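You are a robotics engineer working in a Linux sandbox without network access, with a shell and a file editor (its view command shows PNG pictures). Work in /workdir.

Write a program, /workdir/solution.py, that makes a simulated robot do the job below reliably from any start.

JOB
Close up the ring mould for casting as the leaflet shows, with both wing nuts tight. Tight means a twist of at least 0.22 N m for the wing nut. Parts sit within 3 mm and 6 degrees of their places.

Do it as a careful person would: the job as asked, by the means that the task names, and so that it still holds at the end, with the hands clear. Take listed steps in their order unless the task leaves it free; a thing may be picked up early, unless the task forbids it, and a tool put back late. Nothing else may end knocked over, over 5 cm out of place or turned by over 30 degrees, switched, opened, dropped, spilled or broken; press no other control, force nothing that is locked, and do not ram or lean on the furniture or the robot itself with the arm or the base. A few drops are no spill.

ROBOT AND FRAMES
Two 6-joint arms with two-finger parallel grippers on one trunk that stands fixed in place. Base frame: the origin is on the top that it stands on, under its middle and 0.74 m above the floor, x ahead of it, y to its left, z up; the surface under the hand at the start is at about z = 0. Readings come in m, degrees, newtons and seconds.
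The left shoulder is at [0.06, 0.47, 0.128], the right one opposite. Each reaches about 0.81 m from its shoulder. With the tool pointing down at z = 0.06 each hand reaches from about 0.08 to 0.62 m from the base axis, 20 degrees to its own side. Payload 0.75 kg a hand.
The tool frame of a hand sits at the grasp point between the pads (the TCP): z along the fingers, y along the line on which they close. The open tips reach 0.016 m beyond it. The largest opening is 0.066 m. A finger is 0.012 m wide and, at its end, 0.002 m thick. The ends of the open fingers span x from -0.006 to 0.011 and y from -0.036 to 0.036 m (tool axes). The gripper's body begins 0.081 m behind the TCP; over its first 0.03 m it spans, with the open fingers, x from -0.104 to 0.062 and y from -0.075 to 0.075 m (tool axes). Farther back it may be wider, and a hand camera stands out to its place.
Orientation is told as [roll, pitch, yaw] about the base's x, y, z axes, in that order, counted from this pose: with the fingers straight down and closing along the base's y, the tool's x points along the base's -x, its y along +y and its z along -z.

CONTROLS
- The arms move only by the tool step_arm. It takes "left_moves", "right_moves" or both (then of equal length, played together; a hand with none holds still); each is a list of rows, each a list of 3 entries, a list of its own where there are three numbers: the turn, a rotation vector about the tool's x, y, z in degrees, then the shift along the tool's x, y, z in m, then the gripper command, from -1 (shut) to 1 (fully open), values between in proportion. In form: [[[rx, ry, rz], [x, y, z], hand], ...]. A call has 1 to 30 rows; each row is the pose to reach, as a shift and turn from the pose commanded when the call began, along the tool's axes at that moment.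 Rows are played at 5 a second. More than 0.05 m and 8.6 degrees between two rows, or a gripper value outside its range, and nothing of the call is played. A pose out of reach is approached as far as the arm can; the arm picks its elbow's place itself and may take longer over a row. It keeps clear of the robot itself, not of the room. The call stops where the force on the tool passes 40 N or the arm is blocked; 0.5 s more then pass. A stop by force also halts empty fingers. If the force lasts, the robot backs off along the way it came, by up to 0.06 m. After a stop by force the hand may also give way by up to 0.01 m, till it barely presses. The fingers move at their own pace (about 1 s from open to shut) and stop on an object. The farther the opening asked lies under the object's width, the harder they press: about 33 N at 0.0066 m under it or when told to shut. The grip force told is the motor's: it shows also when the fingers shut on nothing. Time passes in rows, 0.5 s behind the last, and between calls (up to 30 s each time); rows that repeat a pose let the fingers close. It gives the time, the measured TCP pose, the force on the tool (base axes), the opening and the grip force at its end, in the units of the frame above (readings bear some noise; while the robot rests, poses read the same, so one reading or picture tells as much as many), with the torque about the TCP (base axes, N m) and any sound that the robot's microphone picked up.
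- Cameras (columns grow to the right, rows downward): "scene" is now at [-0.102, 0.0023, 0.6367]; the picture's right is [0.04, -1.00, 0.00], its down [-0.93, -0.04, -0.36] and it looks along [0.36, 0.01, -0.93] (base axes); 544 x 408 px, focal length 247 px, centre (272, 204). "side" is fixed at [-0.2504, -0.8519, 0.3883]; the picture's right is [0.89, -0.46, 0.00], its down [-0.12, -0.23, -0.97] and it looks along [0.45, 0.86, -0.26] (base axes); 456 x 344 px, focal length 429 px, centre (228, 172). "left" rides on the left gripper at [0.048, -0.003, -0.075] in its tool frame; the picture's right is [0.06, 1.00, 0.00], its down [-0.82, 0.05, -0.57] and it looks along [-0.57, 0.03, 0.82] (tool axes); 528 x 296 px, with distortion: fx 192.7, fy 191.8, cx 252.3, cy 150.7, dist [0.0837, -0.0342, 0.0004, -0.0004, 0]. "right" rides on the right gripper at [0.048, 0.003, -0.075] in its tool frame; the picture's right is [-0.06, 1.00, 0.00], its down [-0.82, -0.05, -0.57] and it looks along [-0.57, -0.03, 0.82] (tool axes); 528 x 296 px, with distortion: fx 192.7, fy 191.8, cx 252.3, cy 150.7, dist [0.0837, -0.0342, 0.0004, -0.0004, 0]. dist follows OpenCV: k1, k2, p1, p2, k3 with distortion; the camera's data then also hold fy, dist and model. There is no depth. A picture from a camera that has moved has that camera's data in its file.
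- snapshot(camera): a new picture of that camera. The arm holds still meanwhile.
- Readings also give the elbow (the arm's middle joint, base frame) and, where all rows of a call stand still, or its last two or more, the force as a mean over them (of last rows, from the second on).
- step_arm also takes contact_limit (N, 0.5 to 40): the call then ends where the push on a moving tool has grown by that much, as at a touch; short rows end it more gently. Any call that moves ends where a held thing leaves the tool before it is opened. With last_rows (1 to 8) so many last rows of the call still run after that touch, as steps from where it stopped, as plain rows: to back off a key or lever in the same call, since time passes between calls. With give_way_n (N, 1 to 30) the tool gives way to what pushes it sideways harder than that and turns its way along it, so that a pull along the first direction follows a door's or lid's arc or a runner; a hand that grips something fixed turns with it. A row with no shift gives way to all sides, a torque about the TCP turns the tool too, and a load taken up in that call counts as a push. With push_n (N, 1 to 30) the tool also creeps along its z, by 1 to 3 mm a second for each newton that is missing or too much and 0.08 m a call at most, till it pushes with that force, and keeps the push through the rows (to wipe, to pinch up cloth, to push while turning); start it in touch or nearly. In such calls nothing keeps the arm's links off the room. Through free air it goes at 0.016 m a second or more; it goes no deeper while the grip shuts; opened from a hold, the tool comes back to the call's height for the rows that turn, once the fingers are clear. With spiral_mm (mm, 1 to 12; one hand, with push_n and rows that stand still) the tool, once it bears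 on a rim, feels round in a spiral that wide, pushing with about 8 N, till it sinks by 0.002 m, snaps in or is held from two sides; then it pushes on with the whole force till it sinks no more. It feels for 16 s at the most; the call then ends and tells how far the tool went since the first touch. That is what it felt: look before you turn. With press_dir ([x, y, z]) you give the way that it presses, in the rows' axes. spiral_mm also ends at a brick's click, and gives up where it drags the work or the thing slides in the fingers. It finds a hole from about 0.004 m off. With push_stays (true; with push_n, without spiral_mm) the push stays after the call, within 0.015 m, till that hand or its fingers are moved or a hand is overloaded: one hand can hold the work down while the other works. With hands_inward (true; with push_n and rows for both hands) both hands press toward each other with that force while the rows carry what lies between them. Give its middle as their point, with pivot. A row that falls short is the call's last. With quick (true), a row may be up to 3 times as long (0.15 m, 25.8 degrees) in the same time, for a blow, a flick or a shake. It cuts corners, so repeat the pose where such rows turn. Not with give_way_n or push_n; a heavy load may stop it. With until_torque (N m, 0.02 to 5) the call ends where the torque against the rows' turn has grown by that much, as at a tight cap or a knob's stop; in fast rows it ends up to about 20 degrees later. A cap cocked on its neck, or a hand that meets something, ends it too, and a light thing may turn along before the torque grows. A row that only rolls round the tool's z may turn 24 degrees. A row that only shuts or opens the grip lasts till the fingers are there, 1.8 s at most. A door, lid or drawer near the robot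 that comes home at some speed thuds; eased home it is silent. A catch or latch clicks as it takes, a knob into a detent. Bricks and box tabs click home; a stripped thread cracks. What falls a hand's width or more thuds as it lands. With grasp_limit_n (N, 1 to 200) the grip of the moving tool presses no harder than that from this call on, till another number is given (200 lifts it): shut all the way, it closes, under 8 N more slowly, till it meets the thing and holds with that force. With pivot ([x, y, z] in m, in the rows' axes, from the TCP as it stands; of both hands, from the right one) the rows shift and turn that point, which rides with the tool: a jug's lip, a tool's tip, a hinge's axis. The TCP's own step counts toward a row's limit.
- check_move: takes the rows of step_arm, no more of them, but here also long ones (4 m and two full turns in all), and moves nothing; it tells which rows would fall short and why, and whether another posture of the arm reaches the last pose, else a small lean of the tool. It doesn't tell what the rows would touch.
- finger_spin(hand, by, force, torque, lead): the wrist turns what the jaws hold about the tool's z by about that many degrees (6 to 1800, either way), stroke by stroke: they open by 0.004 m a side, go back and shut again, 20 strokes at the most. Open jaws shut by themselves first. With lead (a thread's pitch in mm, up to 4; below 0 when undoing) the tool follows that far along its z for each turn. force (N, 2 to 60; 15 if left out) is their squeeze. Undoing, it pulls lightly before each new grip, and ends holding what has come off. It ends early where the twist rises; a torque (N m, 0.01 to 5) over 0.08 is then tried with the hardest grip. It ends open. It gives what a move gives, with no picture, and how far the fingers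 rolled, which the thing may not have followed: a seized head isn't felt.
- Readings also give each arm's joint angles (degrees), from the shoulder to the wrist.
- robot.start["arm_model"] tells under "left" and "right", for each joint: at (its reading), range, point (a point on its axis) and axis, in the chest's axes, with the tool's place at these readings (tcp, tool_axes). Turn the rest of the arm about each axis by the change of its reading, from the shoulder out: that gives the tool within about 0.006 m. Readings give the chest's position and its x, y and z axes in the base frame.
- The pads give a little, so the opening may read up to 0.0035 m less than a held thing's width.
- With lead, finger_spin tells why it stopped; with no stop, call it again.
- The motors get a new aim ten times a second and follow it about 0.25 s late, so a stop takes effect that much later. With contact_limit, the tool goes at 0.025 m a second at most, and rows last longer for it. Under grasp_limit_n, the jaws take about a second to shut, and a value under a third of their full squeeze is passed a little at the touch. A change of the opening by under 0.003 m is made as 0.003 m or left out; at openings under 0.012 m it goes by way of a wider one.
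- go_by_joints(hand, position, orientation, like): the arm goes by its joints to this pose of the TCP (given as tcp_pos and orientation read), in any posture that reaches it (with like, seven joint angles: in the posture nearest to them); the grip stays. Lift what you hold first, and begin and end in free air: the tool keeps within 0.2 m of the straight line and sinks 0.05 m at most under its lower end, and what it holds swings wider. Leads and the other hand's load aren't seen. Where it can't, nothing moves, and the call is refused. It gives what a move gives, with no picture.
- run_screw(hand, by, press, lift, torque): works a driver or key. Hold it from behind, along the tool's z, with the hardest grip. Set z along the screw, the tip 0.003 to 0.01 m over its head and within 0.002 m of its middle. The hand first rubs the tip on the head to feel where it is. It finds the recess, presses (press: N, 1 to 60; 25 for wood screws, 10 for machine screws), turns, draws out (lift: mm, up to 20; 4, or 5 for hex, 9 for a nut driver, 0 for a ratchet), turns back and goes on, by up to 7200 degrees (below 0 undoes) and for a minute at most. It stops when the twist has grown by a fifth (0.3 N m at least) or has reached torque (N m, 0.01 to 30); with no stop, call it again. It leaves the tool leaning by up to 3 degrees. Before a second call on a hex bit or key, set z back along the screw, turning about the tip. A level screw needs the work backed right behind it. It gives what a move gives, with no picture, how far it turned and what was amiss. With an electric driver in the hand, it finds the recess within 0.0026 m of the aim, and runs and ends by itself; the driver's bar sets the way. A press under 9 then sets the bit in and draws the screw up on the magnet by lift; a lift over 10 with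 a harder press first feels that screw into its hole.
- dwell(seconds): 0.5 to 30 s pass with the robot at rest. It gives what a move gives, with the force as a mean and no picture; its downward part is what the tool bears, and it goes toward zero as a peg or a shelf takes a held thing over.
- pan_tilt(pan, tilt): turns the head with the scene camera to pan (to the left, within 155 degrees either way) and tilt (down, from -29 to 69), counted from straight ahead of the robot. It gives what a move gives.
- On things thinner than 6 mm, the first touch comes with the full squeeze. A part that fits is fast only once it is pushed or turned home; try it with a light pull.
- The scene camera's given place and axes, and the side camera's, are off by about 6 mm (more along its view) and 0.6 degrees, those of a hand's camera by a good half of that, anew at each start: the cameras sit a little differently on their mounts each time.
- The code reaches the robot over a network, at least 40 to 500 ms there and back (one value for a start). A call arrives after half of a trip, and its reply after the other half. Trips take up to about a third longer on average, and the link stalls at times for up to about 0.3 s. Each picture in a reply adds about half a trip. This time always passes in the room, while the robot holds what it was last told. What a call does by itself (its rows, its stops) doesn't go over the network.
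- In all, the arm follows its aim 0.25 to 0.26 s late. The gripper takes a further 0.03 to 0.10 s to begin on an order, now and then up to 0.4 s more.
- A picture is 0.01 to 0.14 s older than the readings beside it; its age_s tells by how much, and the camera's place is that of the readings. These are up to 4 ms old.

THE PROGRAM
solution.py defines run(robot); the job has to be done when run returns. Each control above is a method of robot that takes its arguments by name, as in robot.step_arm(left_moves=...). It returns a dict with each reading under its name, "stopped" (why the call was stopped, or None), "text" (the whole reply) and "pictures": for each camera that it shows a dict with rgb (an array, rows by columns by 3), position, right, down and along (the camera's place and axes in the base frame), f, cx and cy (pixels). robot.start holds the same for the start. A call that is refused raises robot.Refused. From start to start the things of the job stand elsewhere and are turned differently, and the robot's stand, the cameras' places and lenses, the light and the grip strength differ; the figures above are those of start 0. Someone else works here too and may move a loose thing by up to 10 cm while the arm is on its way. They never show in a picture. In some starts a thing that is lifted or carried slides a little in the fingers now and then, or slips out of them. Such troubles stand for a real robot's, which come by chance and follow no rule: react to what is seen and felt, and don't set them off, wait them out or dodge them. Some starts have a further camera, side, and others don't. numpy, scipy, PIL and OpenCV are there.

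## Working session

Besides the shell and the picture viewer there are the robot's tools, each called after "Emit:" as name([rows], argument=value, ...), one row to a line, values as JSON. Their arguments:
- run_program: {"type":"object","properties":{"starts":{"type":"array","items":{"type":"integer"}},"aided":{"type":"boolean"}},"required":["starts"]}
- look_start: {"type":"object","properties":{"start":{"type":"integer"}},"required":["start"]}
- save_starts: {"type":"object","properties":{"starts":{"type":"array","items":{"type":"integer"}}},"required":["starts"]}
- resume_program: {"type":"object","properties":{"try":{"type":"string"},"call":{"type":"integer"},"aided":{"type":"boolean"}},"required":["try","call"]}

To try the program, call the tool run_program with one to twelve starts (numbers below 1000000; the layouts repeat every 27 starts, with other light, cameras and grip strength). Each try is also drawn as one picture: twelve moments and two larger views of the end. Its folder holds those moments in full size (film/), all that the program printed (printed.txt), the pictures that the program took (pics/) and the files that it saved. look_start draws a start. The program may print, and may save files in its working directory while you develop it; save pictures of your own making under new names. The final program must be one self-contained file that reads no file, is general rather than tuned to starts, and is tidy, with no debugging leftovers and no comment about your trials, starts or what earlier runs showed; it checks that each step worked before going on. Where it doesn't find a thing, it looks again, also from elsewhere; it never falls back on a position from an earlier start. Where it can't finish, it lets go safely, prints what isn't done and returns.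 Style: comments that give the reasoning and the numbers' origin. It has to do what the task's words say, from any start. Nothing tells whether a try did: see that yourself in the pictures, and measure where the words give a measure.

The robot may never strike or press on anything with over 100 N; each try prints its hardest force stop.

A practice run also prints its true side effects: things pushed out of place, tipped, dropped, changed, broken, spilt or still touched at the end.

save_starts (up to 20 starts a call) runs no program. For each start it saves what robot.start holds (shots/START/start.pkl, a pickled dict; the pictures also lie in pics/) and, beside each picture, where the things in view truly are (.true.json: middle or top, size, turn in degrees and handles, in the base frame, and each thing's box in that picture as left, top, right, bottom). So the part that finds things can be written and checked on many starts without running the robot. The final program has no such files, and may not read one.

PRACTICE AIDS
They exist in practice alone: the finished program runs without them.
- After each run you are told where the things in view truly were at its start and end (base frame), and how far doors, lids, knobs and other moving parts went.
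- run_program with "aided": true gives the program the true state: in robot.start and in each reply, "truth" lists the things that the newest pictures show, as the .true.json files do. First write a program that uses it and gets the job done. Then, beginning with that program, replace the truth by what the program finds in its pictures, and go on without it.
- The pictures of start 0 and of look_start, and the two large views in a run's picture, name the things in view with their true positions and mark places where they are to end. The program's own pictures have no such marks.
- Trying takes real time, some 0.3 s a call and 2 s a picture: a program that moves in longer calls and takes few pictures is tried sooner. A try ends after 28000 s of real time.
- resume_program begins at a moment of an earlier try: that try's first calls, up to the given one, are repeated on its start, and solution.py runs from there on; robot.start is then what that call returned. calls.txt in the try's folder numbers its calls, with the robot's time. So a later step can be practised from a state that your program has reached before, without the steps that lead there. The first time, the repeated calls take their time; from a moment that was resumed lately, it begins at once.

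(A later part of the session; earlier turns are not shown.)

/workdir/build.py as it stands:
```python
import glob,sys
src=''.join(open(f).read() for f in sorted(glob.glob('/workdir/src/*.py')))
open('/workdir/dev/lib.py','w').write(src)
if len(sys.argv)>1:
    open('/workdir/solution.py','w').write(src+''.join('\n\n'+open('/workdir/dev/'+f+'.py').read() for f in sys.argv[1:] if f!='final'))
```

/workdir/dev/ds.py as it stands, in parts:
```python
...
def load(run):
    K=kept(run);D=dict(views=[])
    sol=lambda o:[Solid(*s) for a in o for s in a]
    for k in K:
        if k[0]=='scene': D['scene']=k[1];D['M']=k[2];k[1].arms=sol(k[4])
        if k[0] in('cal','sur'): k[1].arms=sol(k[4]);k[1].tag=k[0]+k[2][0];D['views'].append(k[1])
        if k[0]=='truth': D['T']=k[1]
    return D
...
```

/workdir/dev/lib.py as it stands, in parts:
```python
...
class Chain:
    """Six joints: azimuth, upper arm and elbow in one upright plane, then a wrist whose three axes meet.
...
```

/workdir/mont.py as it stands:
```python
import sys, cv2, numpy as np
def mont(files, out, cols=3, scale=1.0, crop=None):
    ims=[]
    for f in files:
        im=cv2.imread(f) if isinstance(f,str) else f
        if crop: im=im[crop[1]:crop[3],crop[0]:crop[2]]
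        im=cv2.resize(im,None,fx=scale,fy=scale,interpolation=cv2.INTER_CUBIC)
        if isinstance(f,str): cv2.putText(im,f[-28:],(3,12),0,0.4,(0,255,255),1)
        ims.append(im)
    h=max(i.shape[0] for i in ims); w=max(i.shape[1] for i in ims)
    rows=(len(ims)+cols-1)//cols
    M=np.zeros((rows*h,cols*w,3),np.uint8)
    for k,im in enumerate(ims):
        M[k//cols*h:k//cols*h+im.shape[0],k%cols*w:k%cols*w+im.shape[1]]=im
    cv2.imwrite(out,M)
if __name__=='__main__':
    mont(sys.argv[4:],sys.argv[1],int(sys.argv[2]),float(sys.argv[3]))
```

```bash
cd /workdir; for f in t42 t43 t44 t45 t46 t47 t48; do echo "## $f"; cat dev/$f.py; done; cat runs/026_start9/log.txt | cut -c1-200 | head -90
```

```text
## t42
from tools import *
R=[]
for run in ['runs/016_start0','runs/016_start9','runs/016_start10','runs/016_start11']:
  for k in kept(run,('mould',)):
    _,v,cam,fit,fitted,held,lens,T,M=k
    v.camera=cam;F=[unplain(f) for f in fitted];up=any(f.kind is UPPER_HALF for f in F);wa=sum(f.kind is WASHER for f in F)
    hid=[s.moved(fit@inverse(M)) for s in solids_of(F)]
    if held: hid+=[s.moved(cam@inverse(lens)) for s in unplain(held).solids]
    for x,y in STUDS:
        fr=fit@shift(x*MM,y*MM);P=carry(fr,Z*.025)
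        if norm(P-cam[:3,3])>0.16 or not v.shows(v.pixels(carry(fr,circle(0,0,25,5)[:,:3]))).all(): continue
        if any(s.hides(carry(fr,circle(0,0,25,4)[:,:3]),cam[:3,3],1e-3).any() for s in hid): continue
        R.append((run,v,fr,up,wa,y))
print(len(R))
pickle.dump([(r[0],r[1].__dict__|{'_evidence':{}},*r[2:]) for r in R],open('v/studs.pkl','wb'))
ims=[crop(v,carry(fr,Z*.021),20,190,1,[(v.pixels(carry(fr,circle(0,0,24.5,3.2)[:,:3])),(0,0,255))],text=f'{run[-2:]} {up} {y}') for run,v,fr,up,wa,y in R]
mont(ims[::2][:32],'v/a.png',8)
## t43
from tools import *
R=[(a,unview(b),*c) for a,b,*c in pickle.load(open('v/studs.pkl','rb'))]
def fitit(v,fr,S):
    d=leeway(0.01,0.01,0.8,0.01);return locate(v,v.camera,S,fr,d,trials_near(fr,d,200),spread=1)
for r in (2.8,2.9,3.0):
    S=Shape([],[circle(0,0,24.6,r,24)]);E=[];sh=[];ims=[]
    for run,v,fr,up,wa,y in R:
        f=fitit(v,fr,S);d=(f.frame[:3,3]-fr[:3,3])[:2]*1e3;u=(v.camera[:3,3]-fr[:3,3])[:2];u/=norm(u)
        if not up: E.append((d@u,d@[u[1],-u[0]]));sh.append(f.share)
        ims.append(crop(v,carry(fr,Z*.023),14,150,1,[over(v,S,f.frame)],text='%.1f %.1f %.2f'%(*d,f.share)))
    print(r,np.mean(E,0),np.std(E,0),np.mean(sh).round(2),np.round(np.sort(np.array(E)[:,0]),1))
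    if r==2.9: mont(ims,'v/a.png',10)
## t44
from tools import *
R=[]
for run in ['runs/016_start0','runs/016_start9','runs/016_start10','runs/016_start11']:
  for k in kept(run,('mould',)):
    _,v,cam,fit,fitted,held,lens,T,M=k
    v.camera=cam;F=[unplain(f) for f in fitted];up=any(f.kind is UPPER_HALF for f in F)
    hid=[s.moved(fit@inverse(M)) for s in solids_of(F)]
    if held: hid+=[s.moved(cam@inverse(lens)) for s in unplain(held).solids]
    R.append((run,v.__dict__|{'_evidence':{},'rgb':v.rgb.astype(np.uint8),'blind':np.packbits(v.blind>.5)},fit,up,held and held[0],[(s.frame,s.half,s.is_round) for s in hid]))
pickle.dump(R,open('v/moulds.pkl','wb'))
ims=[]
for run,v,fit,up,held,hid in R:
    v=unview(v)
    for s in (1,-1):
        e=rectangle(0,s*110.5,-12,30,29,3);P=carry(fit,e[:,:3])
        if norm(P[0]-v.camera[:3,3])<0.21 and v.shows(v.pixels(P)).mean()>0.8:
            ims.append(crop(v,P.mean(0),45,300,0.8,[(v.pixels(P),(0,0,255))],text=f'{run[-2:]} {up} {held}'))
print(len(ims));mont(ims[::max(1,len(ims)//15)][:15],'v/a.png',5)
## t45
from tools import *
R=[]
for run in ['runs/016_start0','runs/016_start9','runs/016_start10','runs/016_start11','runs/018_start9','runs/020_start9']:
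  last=None
  for k in kept(run,('held',)):
    _,v,lens,held,b,tool,T,M,first=k
    if last is not None and np.allclose(last,first.camera): continue
    last=first.camera
    sl=lambda v:v.__dict__|{'_evidence':{},'rgb':v.rgb.astype(np.uint8),'blind':np.packbits(v.blind>.5)}
    R.append((run,sl(first),sl(v),lens,held[0],b))
pickle.dump(R,open('v/helds.pkl','wb'));print(len(R))
## t46
from tools import *
R=pickle.load(open('v/helds.pkl','rb'))
def f(v,lens,kind,hold,side):
    d=leeway(0.3,1 if not kind.is_round else .01,side,0.2);return locate(v,lens,kind.shape,hold,d,trials_near(hold,d,300),spread=1)
def tl(a,b): return (b[:3,3]-a[:3,3])*1e3
D=np.arange(-6,10.1,0.25)
for run,v0,v1,lens,name,b in sorted(R,key=lambda r:r[4]):
    v0,v1,kind=unview(v0),unview(v1),KN[name]
    a=f(v0,lens,kind,b,1.0).frame
    e=kind.shape.seen_from(carry(inverse(a),lens[:3,3]))
    m=v1.rate([inverse(lens)@a@shift(z=-d*MM) for d in D],e,0)
    pk=[i for i in range(1,len(D)-1) if m[i]>=m[max(0,i-6):i+7].max()]
    pk=sorted(pk,key=lambda i:-m[i])[:3]
    print(run[-2:],name.ljust(12),' '.join('%5.2f:%5.2f'%(D[i],m[i]) for i in pk))
## t47
from tools import *
R=pickle.load(open('v/helds.pkl','rb'))
ims=[]
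for run,v0,v1,lens,name,b in sorted(R,key=lambda r:r[4]):
  if name=='dowel pin':
    for v in (v0,v1):
        v=unview(v);ims.append(show(v,[over(v,KN[name].shape,b,camera=lens)],(220,100,70,90),190,text=run[-2:]))
mont(ims,'v/a.png',8)
## t48
from tools import *
out=[];ims=[]
for run in ['runs/016_start0','runs/016_start9','runs/016_start10','runs/016_start11']:
  for k in kept(run,('mould',)):
    _,v,cam,fit,fitted,held,lens,T,M=k
    if held: continue
    F=[unplain(f) for f in fitted]
    for kind,places,rim,home in STEPS:
      i=[s[0] for s in STEPS].index(kind)
      if any(f.kind in [s[0] for s in STEPS[i+1:]] for f in F) : continue
      if i>2 and not any(f.kind is UPPER_HALF for f in F): continue
      for x,y in places:
        fr=M@shift(x*MM,y*MM,home*MM);P=carry(fr,Z*kind.height)
        if norm(P-v.camera[:3,3])>0.19: continue
        me=[f for f in F if f.kind is kind and norm(f.frame[:3,3]-fr[:3,3])<.01]
        if me: fr=me[0].frame
        e=carry_edges(fr,kind.shape.seen_from(carry(inverse(fr),v.camera[:3,3])))
        if v.shows(v.pixels(e[:,:3])).mean()<(0.9 if kind is not UPPER_HALF else .4): continue
        hid=LOWER_HALF.moved(M).solids+solids_of([f for f in F if f not in me])
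        d=leeway(0.5,1,0.5,0.7);f=locate(v,v.camera,kind.shape,fr,d,trials_near(fr,d,100),spread=1,hiders=hid)
        out.append((kind.name,bool(me),f.mark,f.share))
        if kind is PIN: ims.append(crop(v,P-Z*.008,22,150,1,[over(v,kind.shape,f.frame)],text='%d %.2f %.2f'%(bool(me),f.mark,f.share)))
for n in [s[0].name for s in STEPS]:
  for p in (1,0):
    print(n,p,np.round(sorted(o[2] for o in out if o[:2]==(n,p)),2))
mont(ims[:40],'v/a.png',10)
print()
for n in [s[0].name for s in STEPS]:
  for p in (1,0):
    a=sorted((o[3],o[2]) for o in out if o[:2]==(n,p));b=sorted(x+y for x,y in a)
    print(n,p,np.round([x[0] for x in (a[:4] if p else a[-4:])],2),np.round(b[:4] if p else b[-4:],2))
h9 off [ 0.25  0.4  16.8 ] j6 -120.0 w 0.0165 F [-0.5  0.7  1.2] T [-0.11  0.06 -0.02] n 383
h6 off [ 0.01 -0.42 12.87] j6 -120.0 w 0.0165 F [-0.1 -0.3  2.2] T [-0.14  0.    0.03] n 384
h4 off [-0.11 -0.9   9.96] j6 -120.0 w 0.0165 F [0.1 0.  1.5] T [-0.17 -0.05  0.  ] n 385
       [([0.196, -0.03, 0.062], 15.0, 0, [0.051, 0.073])]
down off [-0.01 -0.36  9.17] j6 -120.0 w 0.0165 F [-0.2  0.8  2. ] T [-0.15  0.    0.01] n 387
       [([0.196, -0.03, 0.061], 15.0, 0, [0.05, 0.072])]
down off [-0.02 -0.25  8.27] j6 -120.0 w 0.0165 F [0.7 0.4 2. ] T [-0.14  0.04  0.  ] n 389
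       [([0.196, -0.029, 0.06], 15.0, 0, [0.049, 0.071])]
down off [-0.03  0.07  6.57] j6 -120.0 w 0.0165 F [-0.6  0.3  5.7] T [-0.12 -0.01  0.  ] n 391
       [([0.196, -0.029, 0.058], 15.0, 0, [0.048, 0.069])]
down off [-0.03  0.07  6.57] j6 -120.0 w 0.0165 F [0.8 1.4 8.3] T [-0.19 -0.03  0.  ] n 393
       [([0.196, -0.029, 0.058], 15.0, 0, [0.048, 0.069])]
roll off [-1.64 -0.31  5.86] j6 59.4 w 0.0165 F [1.7 2.8 1.7] T [ 0.21 -0.06  0.01] n 395
       [([0.196, -0.029, 0.058], -161.0, 0, [0.047, 0.068])]
pull off [-1.74 -0.44  5.95] j6 59.8 w 0.0165 F [ 1.9  5.8 -7.9] T [ 0.16 -0.18 -0.04] n 397
       [([0.196, -0.029, 0.058], -161.0, 0, [0.047, 0.068])]
pull off [-2.06 -0.47  6.35] j6 60.0 w 0.0165 F [  3.2   7.9 -10.8] T [ 0.21 -0.15 -0.06] n 399
       [([0.196, -0.029, 0.058], -160.0, 0, [0.047, 0.068])]
back off [-2.06 -0.47  6.35] j6 60.0 w 0.0165 F [ 3.1  6.5 -0.3] T [-0.01 -0.03 -0.07] n 401
open off [-0.66 -3.1   2.84] j6 -119.6 w 0.0525 F [-1.9 -2.4 -1.1] T [ 0.13  0.05 -0.05] n 403
shut off [1.21 0.53 5.19] j6 -120.1 w 0.0165 F [0.5 2.8 0.7] T [-0.02  0.02  0.03] n 407
CHECKPOINT 407 t 905.6 
roll 0 off [-4.37 -0.99  4.85] j6 59.2 w 0.0153 F [2.2 4.  0.3] T [-0.11 -0.04  0.01] n 408
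       [([0.196, -0.029, 0.057], 36.0, 0, [0.047, 0.068])]
open off [ 2.49 -0.6   4.74] j6 -120.1 w 0.0525 F [-0.2 -2.5 -0.8] T [ 0.14 -0.09  0.01] n 411
shut off [2.74 0.65 4.4 ] j6 -120.1 w 0.0153 F [ 0.3  0.  -0.3] T [ 0.06 -0.09 -0.01] n 413
CHECKPOINT 413 t 919.2 
roll 1 off [-3.65 -0.84  3.76] j6 59.4 w 0.0153 F [ 0.9  3.2 -0.5] T [-0.03 -0.02  0.04] n 414
       [([0.196, -0.029, 0.057], -142.0, 0, [0.046, 0.067])]
open off [ 2.58 -0.66  3.84] j6 -120.2 w 0.0525 F [-0.2 -2.7 -1.1] T [ 0.12 -0.05  0.01] n 417
shut off [2.41 0.65 3.79] j6 -120.3 w 0.0153 F [1.1 1.3 0.4] T [-0.09 -0.09  0.  ] n 419
CHECKPOINT 419 t 932.9 
roll 2 off [-3.67 -0.66  3.26] j6 59.0 w 0.0153 F [ 0.7  2.4 -0.2] T [ 0.05 -0.22  0.05] n 420
       [([0.196, -0.029, 0.056], 38.0, 0, [0.045, 0.067])]
open off [ 2.91 -0.47  3.46] j6 -119.8 w 0.0525 F [ 0.   0.7 -0.1] T [-0.1  -0.05 -0.01] n 423
shut off [2.51 0.85 3.59] j6 -120.2 w 0.0153 F [1.4 3.1 0.3] T [-0.22  0.08  0.01] n 425
CHECKPOINT 425 t 946.2 
roll 3 off [-4.05 -0.87  3.05] j6 59.2 w 0.0153 F [0.2 2.4 0.2] T [-0.01 -0.13  0.09] n 426
       [([0.196, -0.029, 0.055], -141.0, 0, [0.045, 0.066])]
open off [ 2.9  -0.15  3.16] j6 -119.7 w 0.0525 F [ 0.  -0.3  0.9] T [-0.05  0.01 -0.02] n 429
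shut off [2.61 0.64 3.29] j6 -120.3 w 0.0153 F [-0.5  0.2  0.4] T [0.03 0.01 0.03] n 431
CHECKPOINT 431 t 958.7 
roll 4 off [-3.66 -0.74  2.76] j6 59.2 w 0.0153 F [ 0.9  2.9 -0.1] T [-0.02 -0.16  0.05] n 432
       [([0.196, -0.029, 0.055], 38.0, 0, [0.044, 0.065])]
open off [ 3.   -1.05  2.65] j6 -120.1 w 0.0525 F [-0.8 -1.2  0. ] T [ 0.09 -0.03  0.01] n 435
shut off [2.8  0.77 2.4 ] j6 -120.1 w 0.0153 F [ 0.6 -0.3 -0.2] T [ 0.11 -0.1   0.02] n 437
CHECKPOINT 437 t 971.0 
roll 5 off [-3.89 -0.94  1.85] j6 59.1 w 0.0153 F [ 1.8  2.6 -0.4] T [-0.1  -0.15  0.06] n 438
       [([0.196, -0.029, 0.054], -141.0, 0, [0.044, 0.065])]
open off [ 3.2  -0.95  1.95] j6 -120.1 w 0.0525 F [0.7 1.9 0.8] T [-0.13  0.02 -0.02] n 441
shut off [2.42 0.79 1.81] j6 -120.2 w 0.0153 F [1.1 2.  0.8] T [-0.09 -0.13  0.  ] n 443
CHECKPOINT 443 t 983.1 
roll 6 off [-3.56 -0.64  1.25] j6 59.0 w 0.0153 F [ 1.8  6.5 -0.3] T [-0.16 -0.07  0.05] n 444
       [([0.196, -0.029, 0.054], 39.0, 0, [0.043, 0.064])]
open off [ 2.97 -0.95  1.24] j6 -120.0 w 0.0525 F [0.  0.5 0.1] T [-0.04 -0.02 -0.01] n 447
shut off [2.4  0.78 1.69] j6 -120.4 w 0.0156 F [1.  2.7 0.3] T [-0.08 -0.1   0.04] n 449
CHECKPOINT 449 t 995.5 
roll 7 off [-3.56 -0.83  1.15] j6 59.1 w 0.0153 F [2.8 6.5 0.8] T [-0.12 -0.12  0.07] n 450
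       [([0.196, -0.029, 0.053], -142.0, 0, [0.042, 0.063])]
open off [ 2.98 -0.19  0.96] j6 -119.9 w 0.0525 F [-0.6 -1.  -0.8] T [ 0.14 -0.05 -0.01] n 453
shut off [3.02 0.99 1.4 ] j6 -120.3 w 0.0153 F [ 0.5  1.7 -0.4] T [ 0.02 -0.14  0.01] n 455
CHECKPOINT 455 t 1008.2 
roll 8 off [-3.77 -1.02  0.65] j6 59.1 w 0.0153 F [2.3 7.  0.1] T [-0.14  0.06  0.05] n 456
       [([0.196, -0.029, 0.052], 39.0, 0, [0.042, 0.063])]
open off [ 1.74 -1.08 -0.36] j6 -120.1 w 0.0525 F [ 0.1  1.  -0.2] T [-0.04 -0.01 -0.03] n 459
shut off [ 1.57  0.44 -0.3 ] j6 -120.2 w 0.0156 F [1.4 3.3 0.6] T [-0.09  0.01  0.04] n 461
CHECKPOINT 461 t 1021.7 
roll 9 off [-2.65 -0.47 -0.65] j6 59.1 w 0.0156 F [1.3 2.5 0.2] T [ 0.2  -0.18  0.09] n 462
       [([0.196, -0.029, 0.052], -142.0, 0, [0.041, 0.062])]
open off [ 2.93 -1.13 -1.18] j6 -120.2 w 0.0516 F [ 0.3 -0.3  0.1] T [ 0.02 -0.05  0.  ] n 465
shut off [ 2.58  0.83 -1.01] j6 -120.3 w 0.0153 F [ 1.1  3.2 -0.6] T [0.1  0.05 0.02] n 467
CHECKPOINT 467 t 1034.4 
STOPPED step_arm stopped in row 5 (right hand): the torque grew by the amount asked; the commanded pose is now the measured one
roll 10 off [ 2.6  -1.59 -1.11] j6 -78.7 w 0.0156 F [-0.3 -1.1  1.5] T [ 0.14  0.03 -0.22] n 468
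       [([0.196, -0.029, 0.052], 174.0, 0, [0.041, 0.062])]
t: 1036.3
left_tcp_pos: [0.2558, 0.4745, 0.2561]
left_orientation: [3.5, 0.0, -2.0]
left_contact_force: [0.1, -0.6, 1.1]
left_torque: [0.03, 0.0, 0.0]
left_grip_width: 0.0324
left_gripper_force: 0.1
left_joint angles: [2.2, -30.6, 0.0, 113.1, -3.5, 97.6, -0.3]
left_elbow: [-0.041, 0.4739, 0.4172]
right_tcp_pos: [0.1986, -0.0338, 0.0546]
right_orientation: [1.0, 0.4, 151.3]
right_contact_force: [-0.3, -1.1, 1.5]
right_torque: [0.14, 0.03, -0.22]
right_grip_width: 0.0156
right_gripper_force: 23.4
```

View /workdir/start0/pics/000_scene.png

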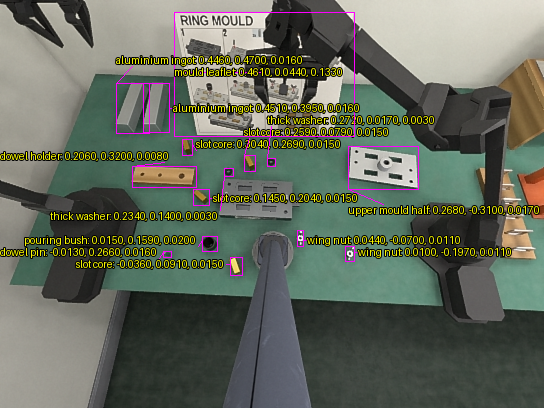

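```bash
cd /workdir; grep -v "^left\|^right\|^chest\|^head" runs/026_start9/log.txt | cut -c1-170 | tail -48; python3 build.py; python3 - <<'E'
import sys;sys.path[:0]=['/workdir/dev']
from tools import *
S=pickle.load(open('shots/0/start.pkl','rb'))
c=Chain(S['arm_model']['right'],S['chest position']);print(np.degrees(c.low),np.degrees(c.high),c.upper,c.fore,c.hand,c.shoulder)
print(open(glob.glob('shots/7/pics/*scene*true.json')[0]).read()[:1500])
E
```

```text
shut off [3.02 0.99 1.4 ] j6 -120.3 w 0.0153 F [ 0.5  1.7 -0.4] T [ 0.02 -0.14  0.01] n 455
CHECKPOINT 455 t 1008.2 
roll 8 off [-3.77 -1.02  0.65] j6 59.1 w 0.0153 F [2.3 7.  0.1] T [-0.14  0.06  0.05] n 456
       [([0.196, -0.029, 0.052], 39.0, 0, [0.042, 0.063])]
open off [ 1.74 -1.08 -0.36] j6 -120.1 w 0.0525 F [ 0.1  1.  -0.2] T [-0.04 -0.01 -0.03] n 459
shut off [ 1.57  0.44 -0.3 ] j6 -120.2 w 0.0156 F [1.4 3.3 0.6] T [-0.09  0.01  0.04] n 461
CHECKPOINT 461 t 1021.7 
roll 9 off [-2.65 -0.47 -0.65] j6 59.1 w 0.0156 F [1.3 2.5 0.2] T [ 0.2  -0.18  0.09] n 462
       [([0.196, -0.029, 0.052], -142.0, 0, [0.041, 0.062])]
open off [ 2.93 -1.13 -1.18] j6 -120.2 w 0.0516 F [ 0.3 -0.3  0.1] T [ 0.02 -0.05  0.  ] n 465
shut off [ 2.58  0.83 -1.01] j6 -120.3 w 0.0153 F [ 1.1  3.2 -0.6] T [0.1  0.05 0.02] n 467
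CHECKPOINT 467 t 1034.4 
STOPPED step_arm stopped in row 5 (right hand): the torque grew by the amount asked; the commanded pose is now the measured one
roll 10 off [ 2.6  -1.59 -1.11] j6 -78.7 w 0.0156 F [-0.3 -1.1  1.5] T [ 0.14  0.03 -0.22] n 468
       [([0.196, -0.029, 0.052], 174.0, 0, [0.041, 0.062])]
t: 1036.3
stopped in row 5 (right hand): the torque grew by the amount asked; the commanded pose is now the measured one
CHECKPOINT 469 t 1036.3 
tight off [ 2.59 -1.6  -1.11] j6 -78.6 w 0.0153 F [ 0.2 -1.7 -0.3] T [ 0.06 -0.06  0.11] n 470
       [([0.196, -0.029, 0.052], 174.0, 0, [0.041, 0.062])]
tight off [ 2.44 -1.67 -1.  ] j6 -75.7 w 0.0153 F [-0.3 -2.9 -0.5] T [ 0.2  -0.08  0.19] n 472
tight off [ 2.61 -1.92 -1.01] j6 -73.0 w 0.0156 F [1.9 2.2 4.2] T [-0.16  0.11  0.23] n 473
tight off [ 2.82 -2.17 -0.92] j6 -70.4 w 0.0156 F [0.7 1.7 3.5] T [-0.21  0.    0.27] n 474
       [([0.196, -0.029, 0.052], 173.0, 0, [0.041, 0.062])]
tight off [ 2.86 -2.52 -0.9 ] j6 -67.5 w 0.0159 F [0.9 0.6 0.4] T [0.01 0.05 0.34] n 476
tight off [ 2.72 -2.63 -0.92] j6 -64.9 w 0.0159 F [1.5 2.3 3.7] T [-0.26  0.    0.35] n 477
tight off [ 2.61 -2.77 -0.92] j6 -62.3 w 0.0159 F [-0.4 -3.4 -0.7] T [ 0.08 -0.09  0.43] n 478
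       [([0.196, -0.029, 0.052], 168.0, 0, [0.041, 0.062])]
tight off [ 2.4  -2.76 -0.91] j6 -59.6 w 0.0159 F [1.1 1.1 1.6] T [-0.22 -0.12  0.48] n 480
tight off [ 2.26 -2.87 -0.92] j6 -57.1 w 0.0159 F [0.7 1.1 2.7] T [-0.26 -0.01  0.48] n 481
tight off [ 2.16 -3.1  -0.91] j6 -54.1 w 0.0162 F [1.3 0.9 1.7] T [-0.33 -0.01  0.53] n 482
       [([0.196, -0.029, 0.052], 161.0, 0, [0.041, 0.062])]
tight off [ 2.03 -3.19 -0.91] j6 -51.4 w 0.0162 F [1.6 0.8 3.2] T [-0.3   0.    0.62] n 484
tight off [ 1.88 -3.28 -0.92] j6 -48.9 w 0.0162 F [1.8 1.4 2. ] T [-0.4  -0.02  0.68] n 485
tight off [ 1.76 -3.37 -0.91] j6 -46.2 w 0.0162 F [2.6 0.1 2.1] T [-0.25 -0.15  0.7 ] n 486
       [([0.196, -0.029, 0.052], 153.0, 0, [0.041, 0.062])]
tight off [ 1.6  -3.45 -0.92] j6 -43.6 w 0.0162 F [1.6 0.9 0.2] T [-0.35  0.04  0.77] n 488
tight off [ 1.22 -3.04 -0.92] j6 -38.9 w 0.0171 F [2.5 2.6 0.5] T [-0.31  0.09  0.47] n 489
tight off [ 1.05 -2.67 -0.82] j6 -36.0 w 0.0177 F [ 0.6 -0.3  0.4] T [-0.03  0.23  0.51] n 490
       [([0.196, -0.029, 0.052], 149.0, 0, [0.041, 0.062])]
tight off [ 1.   -2.29 -0.72] j6 -33.8 w 0.018 F [1.2 1.4 0.3] T [-0.22  0.15  0.64] n 492
tight off [ 0.83 -2.11 -0.91] j6 -32.2 w 0.0183 F [2.6 2.5 0.1] T [-0.19  0.09  0.88] n 493
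tight off [ 0.76 -2.15 -0.92] j6 -29.5 w 0.0183 F [ 3.3  2.4 -0.4] T [-0.2   0.1   0.87] n 494
       [([0.196, -0.029, 0.052], 145.0, 0, [0.041, 0.062])]
tight off [ 0.61 -2.18 -0.92] j6 -26.9 w 0.0183 F [2.7 3.1 0.8] T [-0.18  0.22  0.99] n 496
end off [-1.57 -4.84 29.17] j6 -20.6 w 0.0522 F [ 0.3  0.8 -3.2] T [ 0.11 -0.08  0.05] n 498
       [([0.196, -0.029, 0.051], 143.0, 0, [0.041, 0.062])]
END t 1068.1 calls 499 real 247 cpu 2 MB 156
[-174.99 -182.82   12.   -175.05   12.   -174.96] [175.01  -8.82 166.86 174.95 125.95 175.04] 0.30586341723063254 0.3000604439108894 0.19973374777438088 [ 0.06 -0.47  0.13]
{"time_s": 0.0, "things": [{"name": "dowel pin", "centre": [0.069, -0.026, 0.005], "size": [0.01, 0.01, 0.032], "yaw": -89.0, "tilt": 90, "foot_top_z": [-0.001, 0.011], "box": [270, 227, 274, 238]}, {"name": "slot core", "centre": [0.246, 0.021, 0.015], "size": [0.038, 0.016, 0.029], "yaw": 167.0, "tilt": 0, "foot_top_z": [0.0, 0.029], "box": [247, 173, 254, 187]}, {"name": "slot core", "centre": [0.244, -0.036, 0.015], "size": [0.038, 0.016, 0.029], "yaw": -153.0, "tilt": 0, "foot_top_z": [0.0, 0.029], "box": [263, 171, 274, 186]}, {"name": "slot core", "centre": [0.137, 0.324, 0.015], "size": [0.038, 0.016, 0.029], "yaw": 109.0, "tilt": 0, "foot_top_z": [0.0, 0.029], "box": [141, 217, 159, 229]}, {"name": "slot core", "centre": [0.068, 0.244, 0.015], "size": [0.038, 0.016, 0.029], "yaw": 30.0, "tilt": 0, "foot_top_z": [0.0, 0.029], "box": [169, 235, 184, 251]}, {"name": "upper mould half", "centre": [0.223, -0.269, 0.017], "size": [0.192, 0.106, 0.034], "yaw": 109.0, "tilt": 0, "foot_top_z": [0.0, 0.034], "box": [307, 153, 377, 204]}, {"name": "pouring bush", "centre": [0.266, 0.174, 0.021], "size": [0.032, 0.032, 0.04], "yaw": -103.0, "tilt": 6, "foot_top_z": [-0.001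, 0.043], "box": [194, 170, 207, 183]}, {"name": "thick washer", "centre": [0.115, 0.099, 0.003], "size": [0.024, 0.024, 0.005], "yaw": -121.0, "tilt": 0, "foot_top_z": [0.0, 0.005], "box": [224, 219, 232, 227]}, {"name": "thick washer", "centre": [0.306, 0.042, 0.003], "size": [0.024, 0.024, 0.005], "yaw": 172
```

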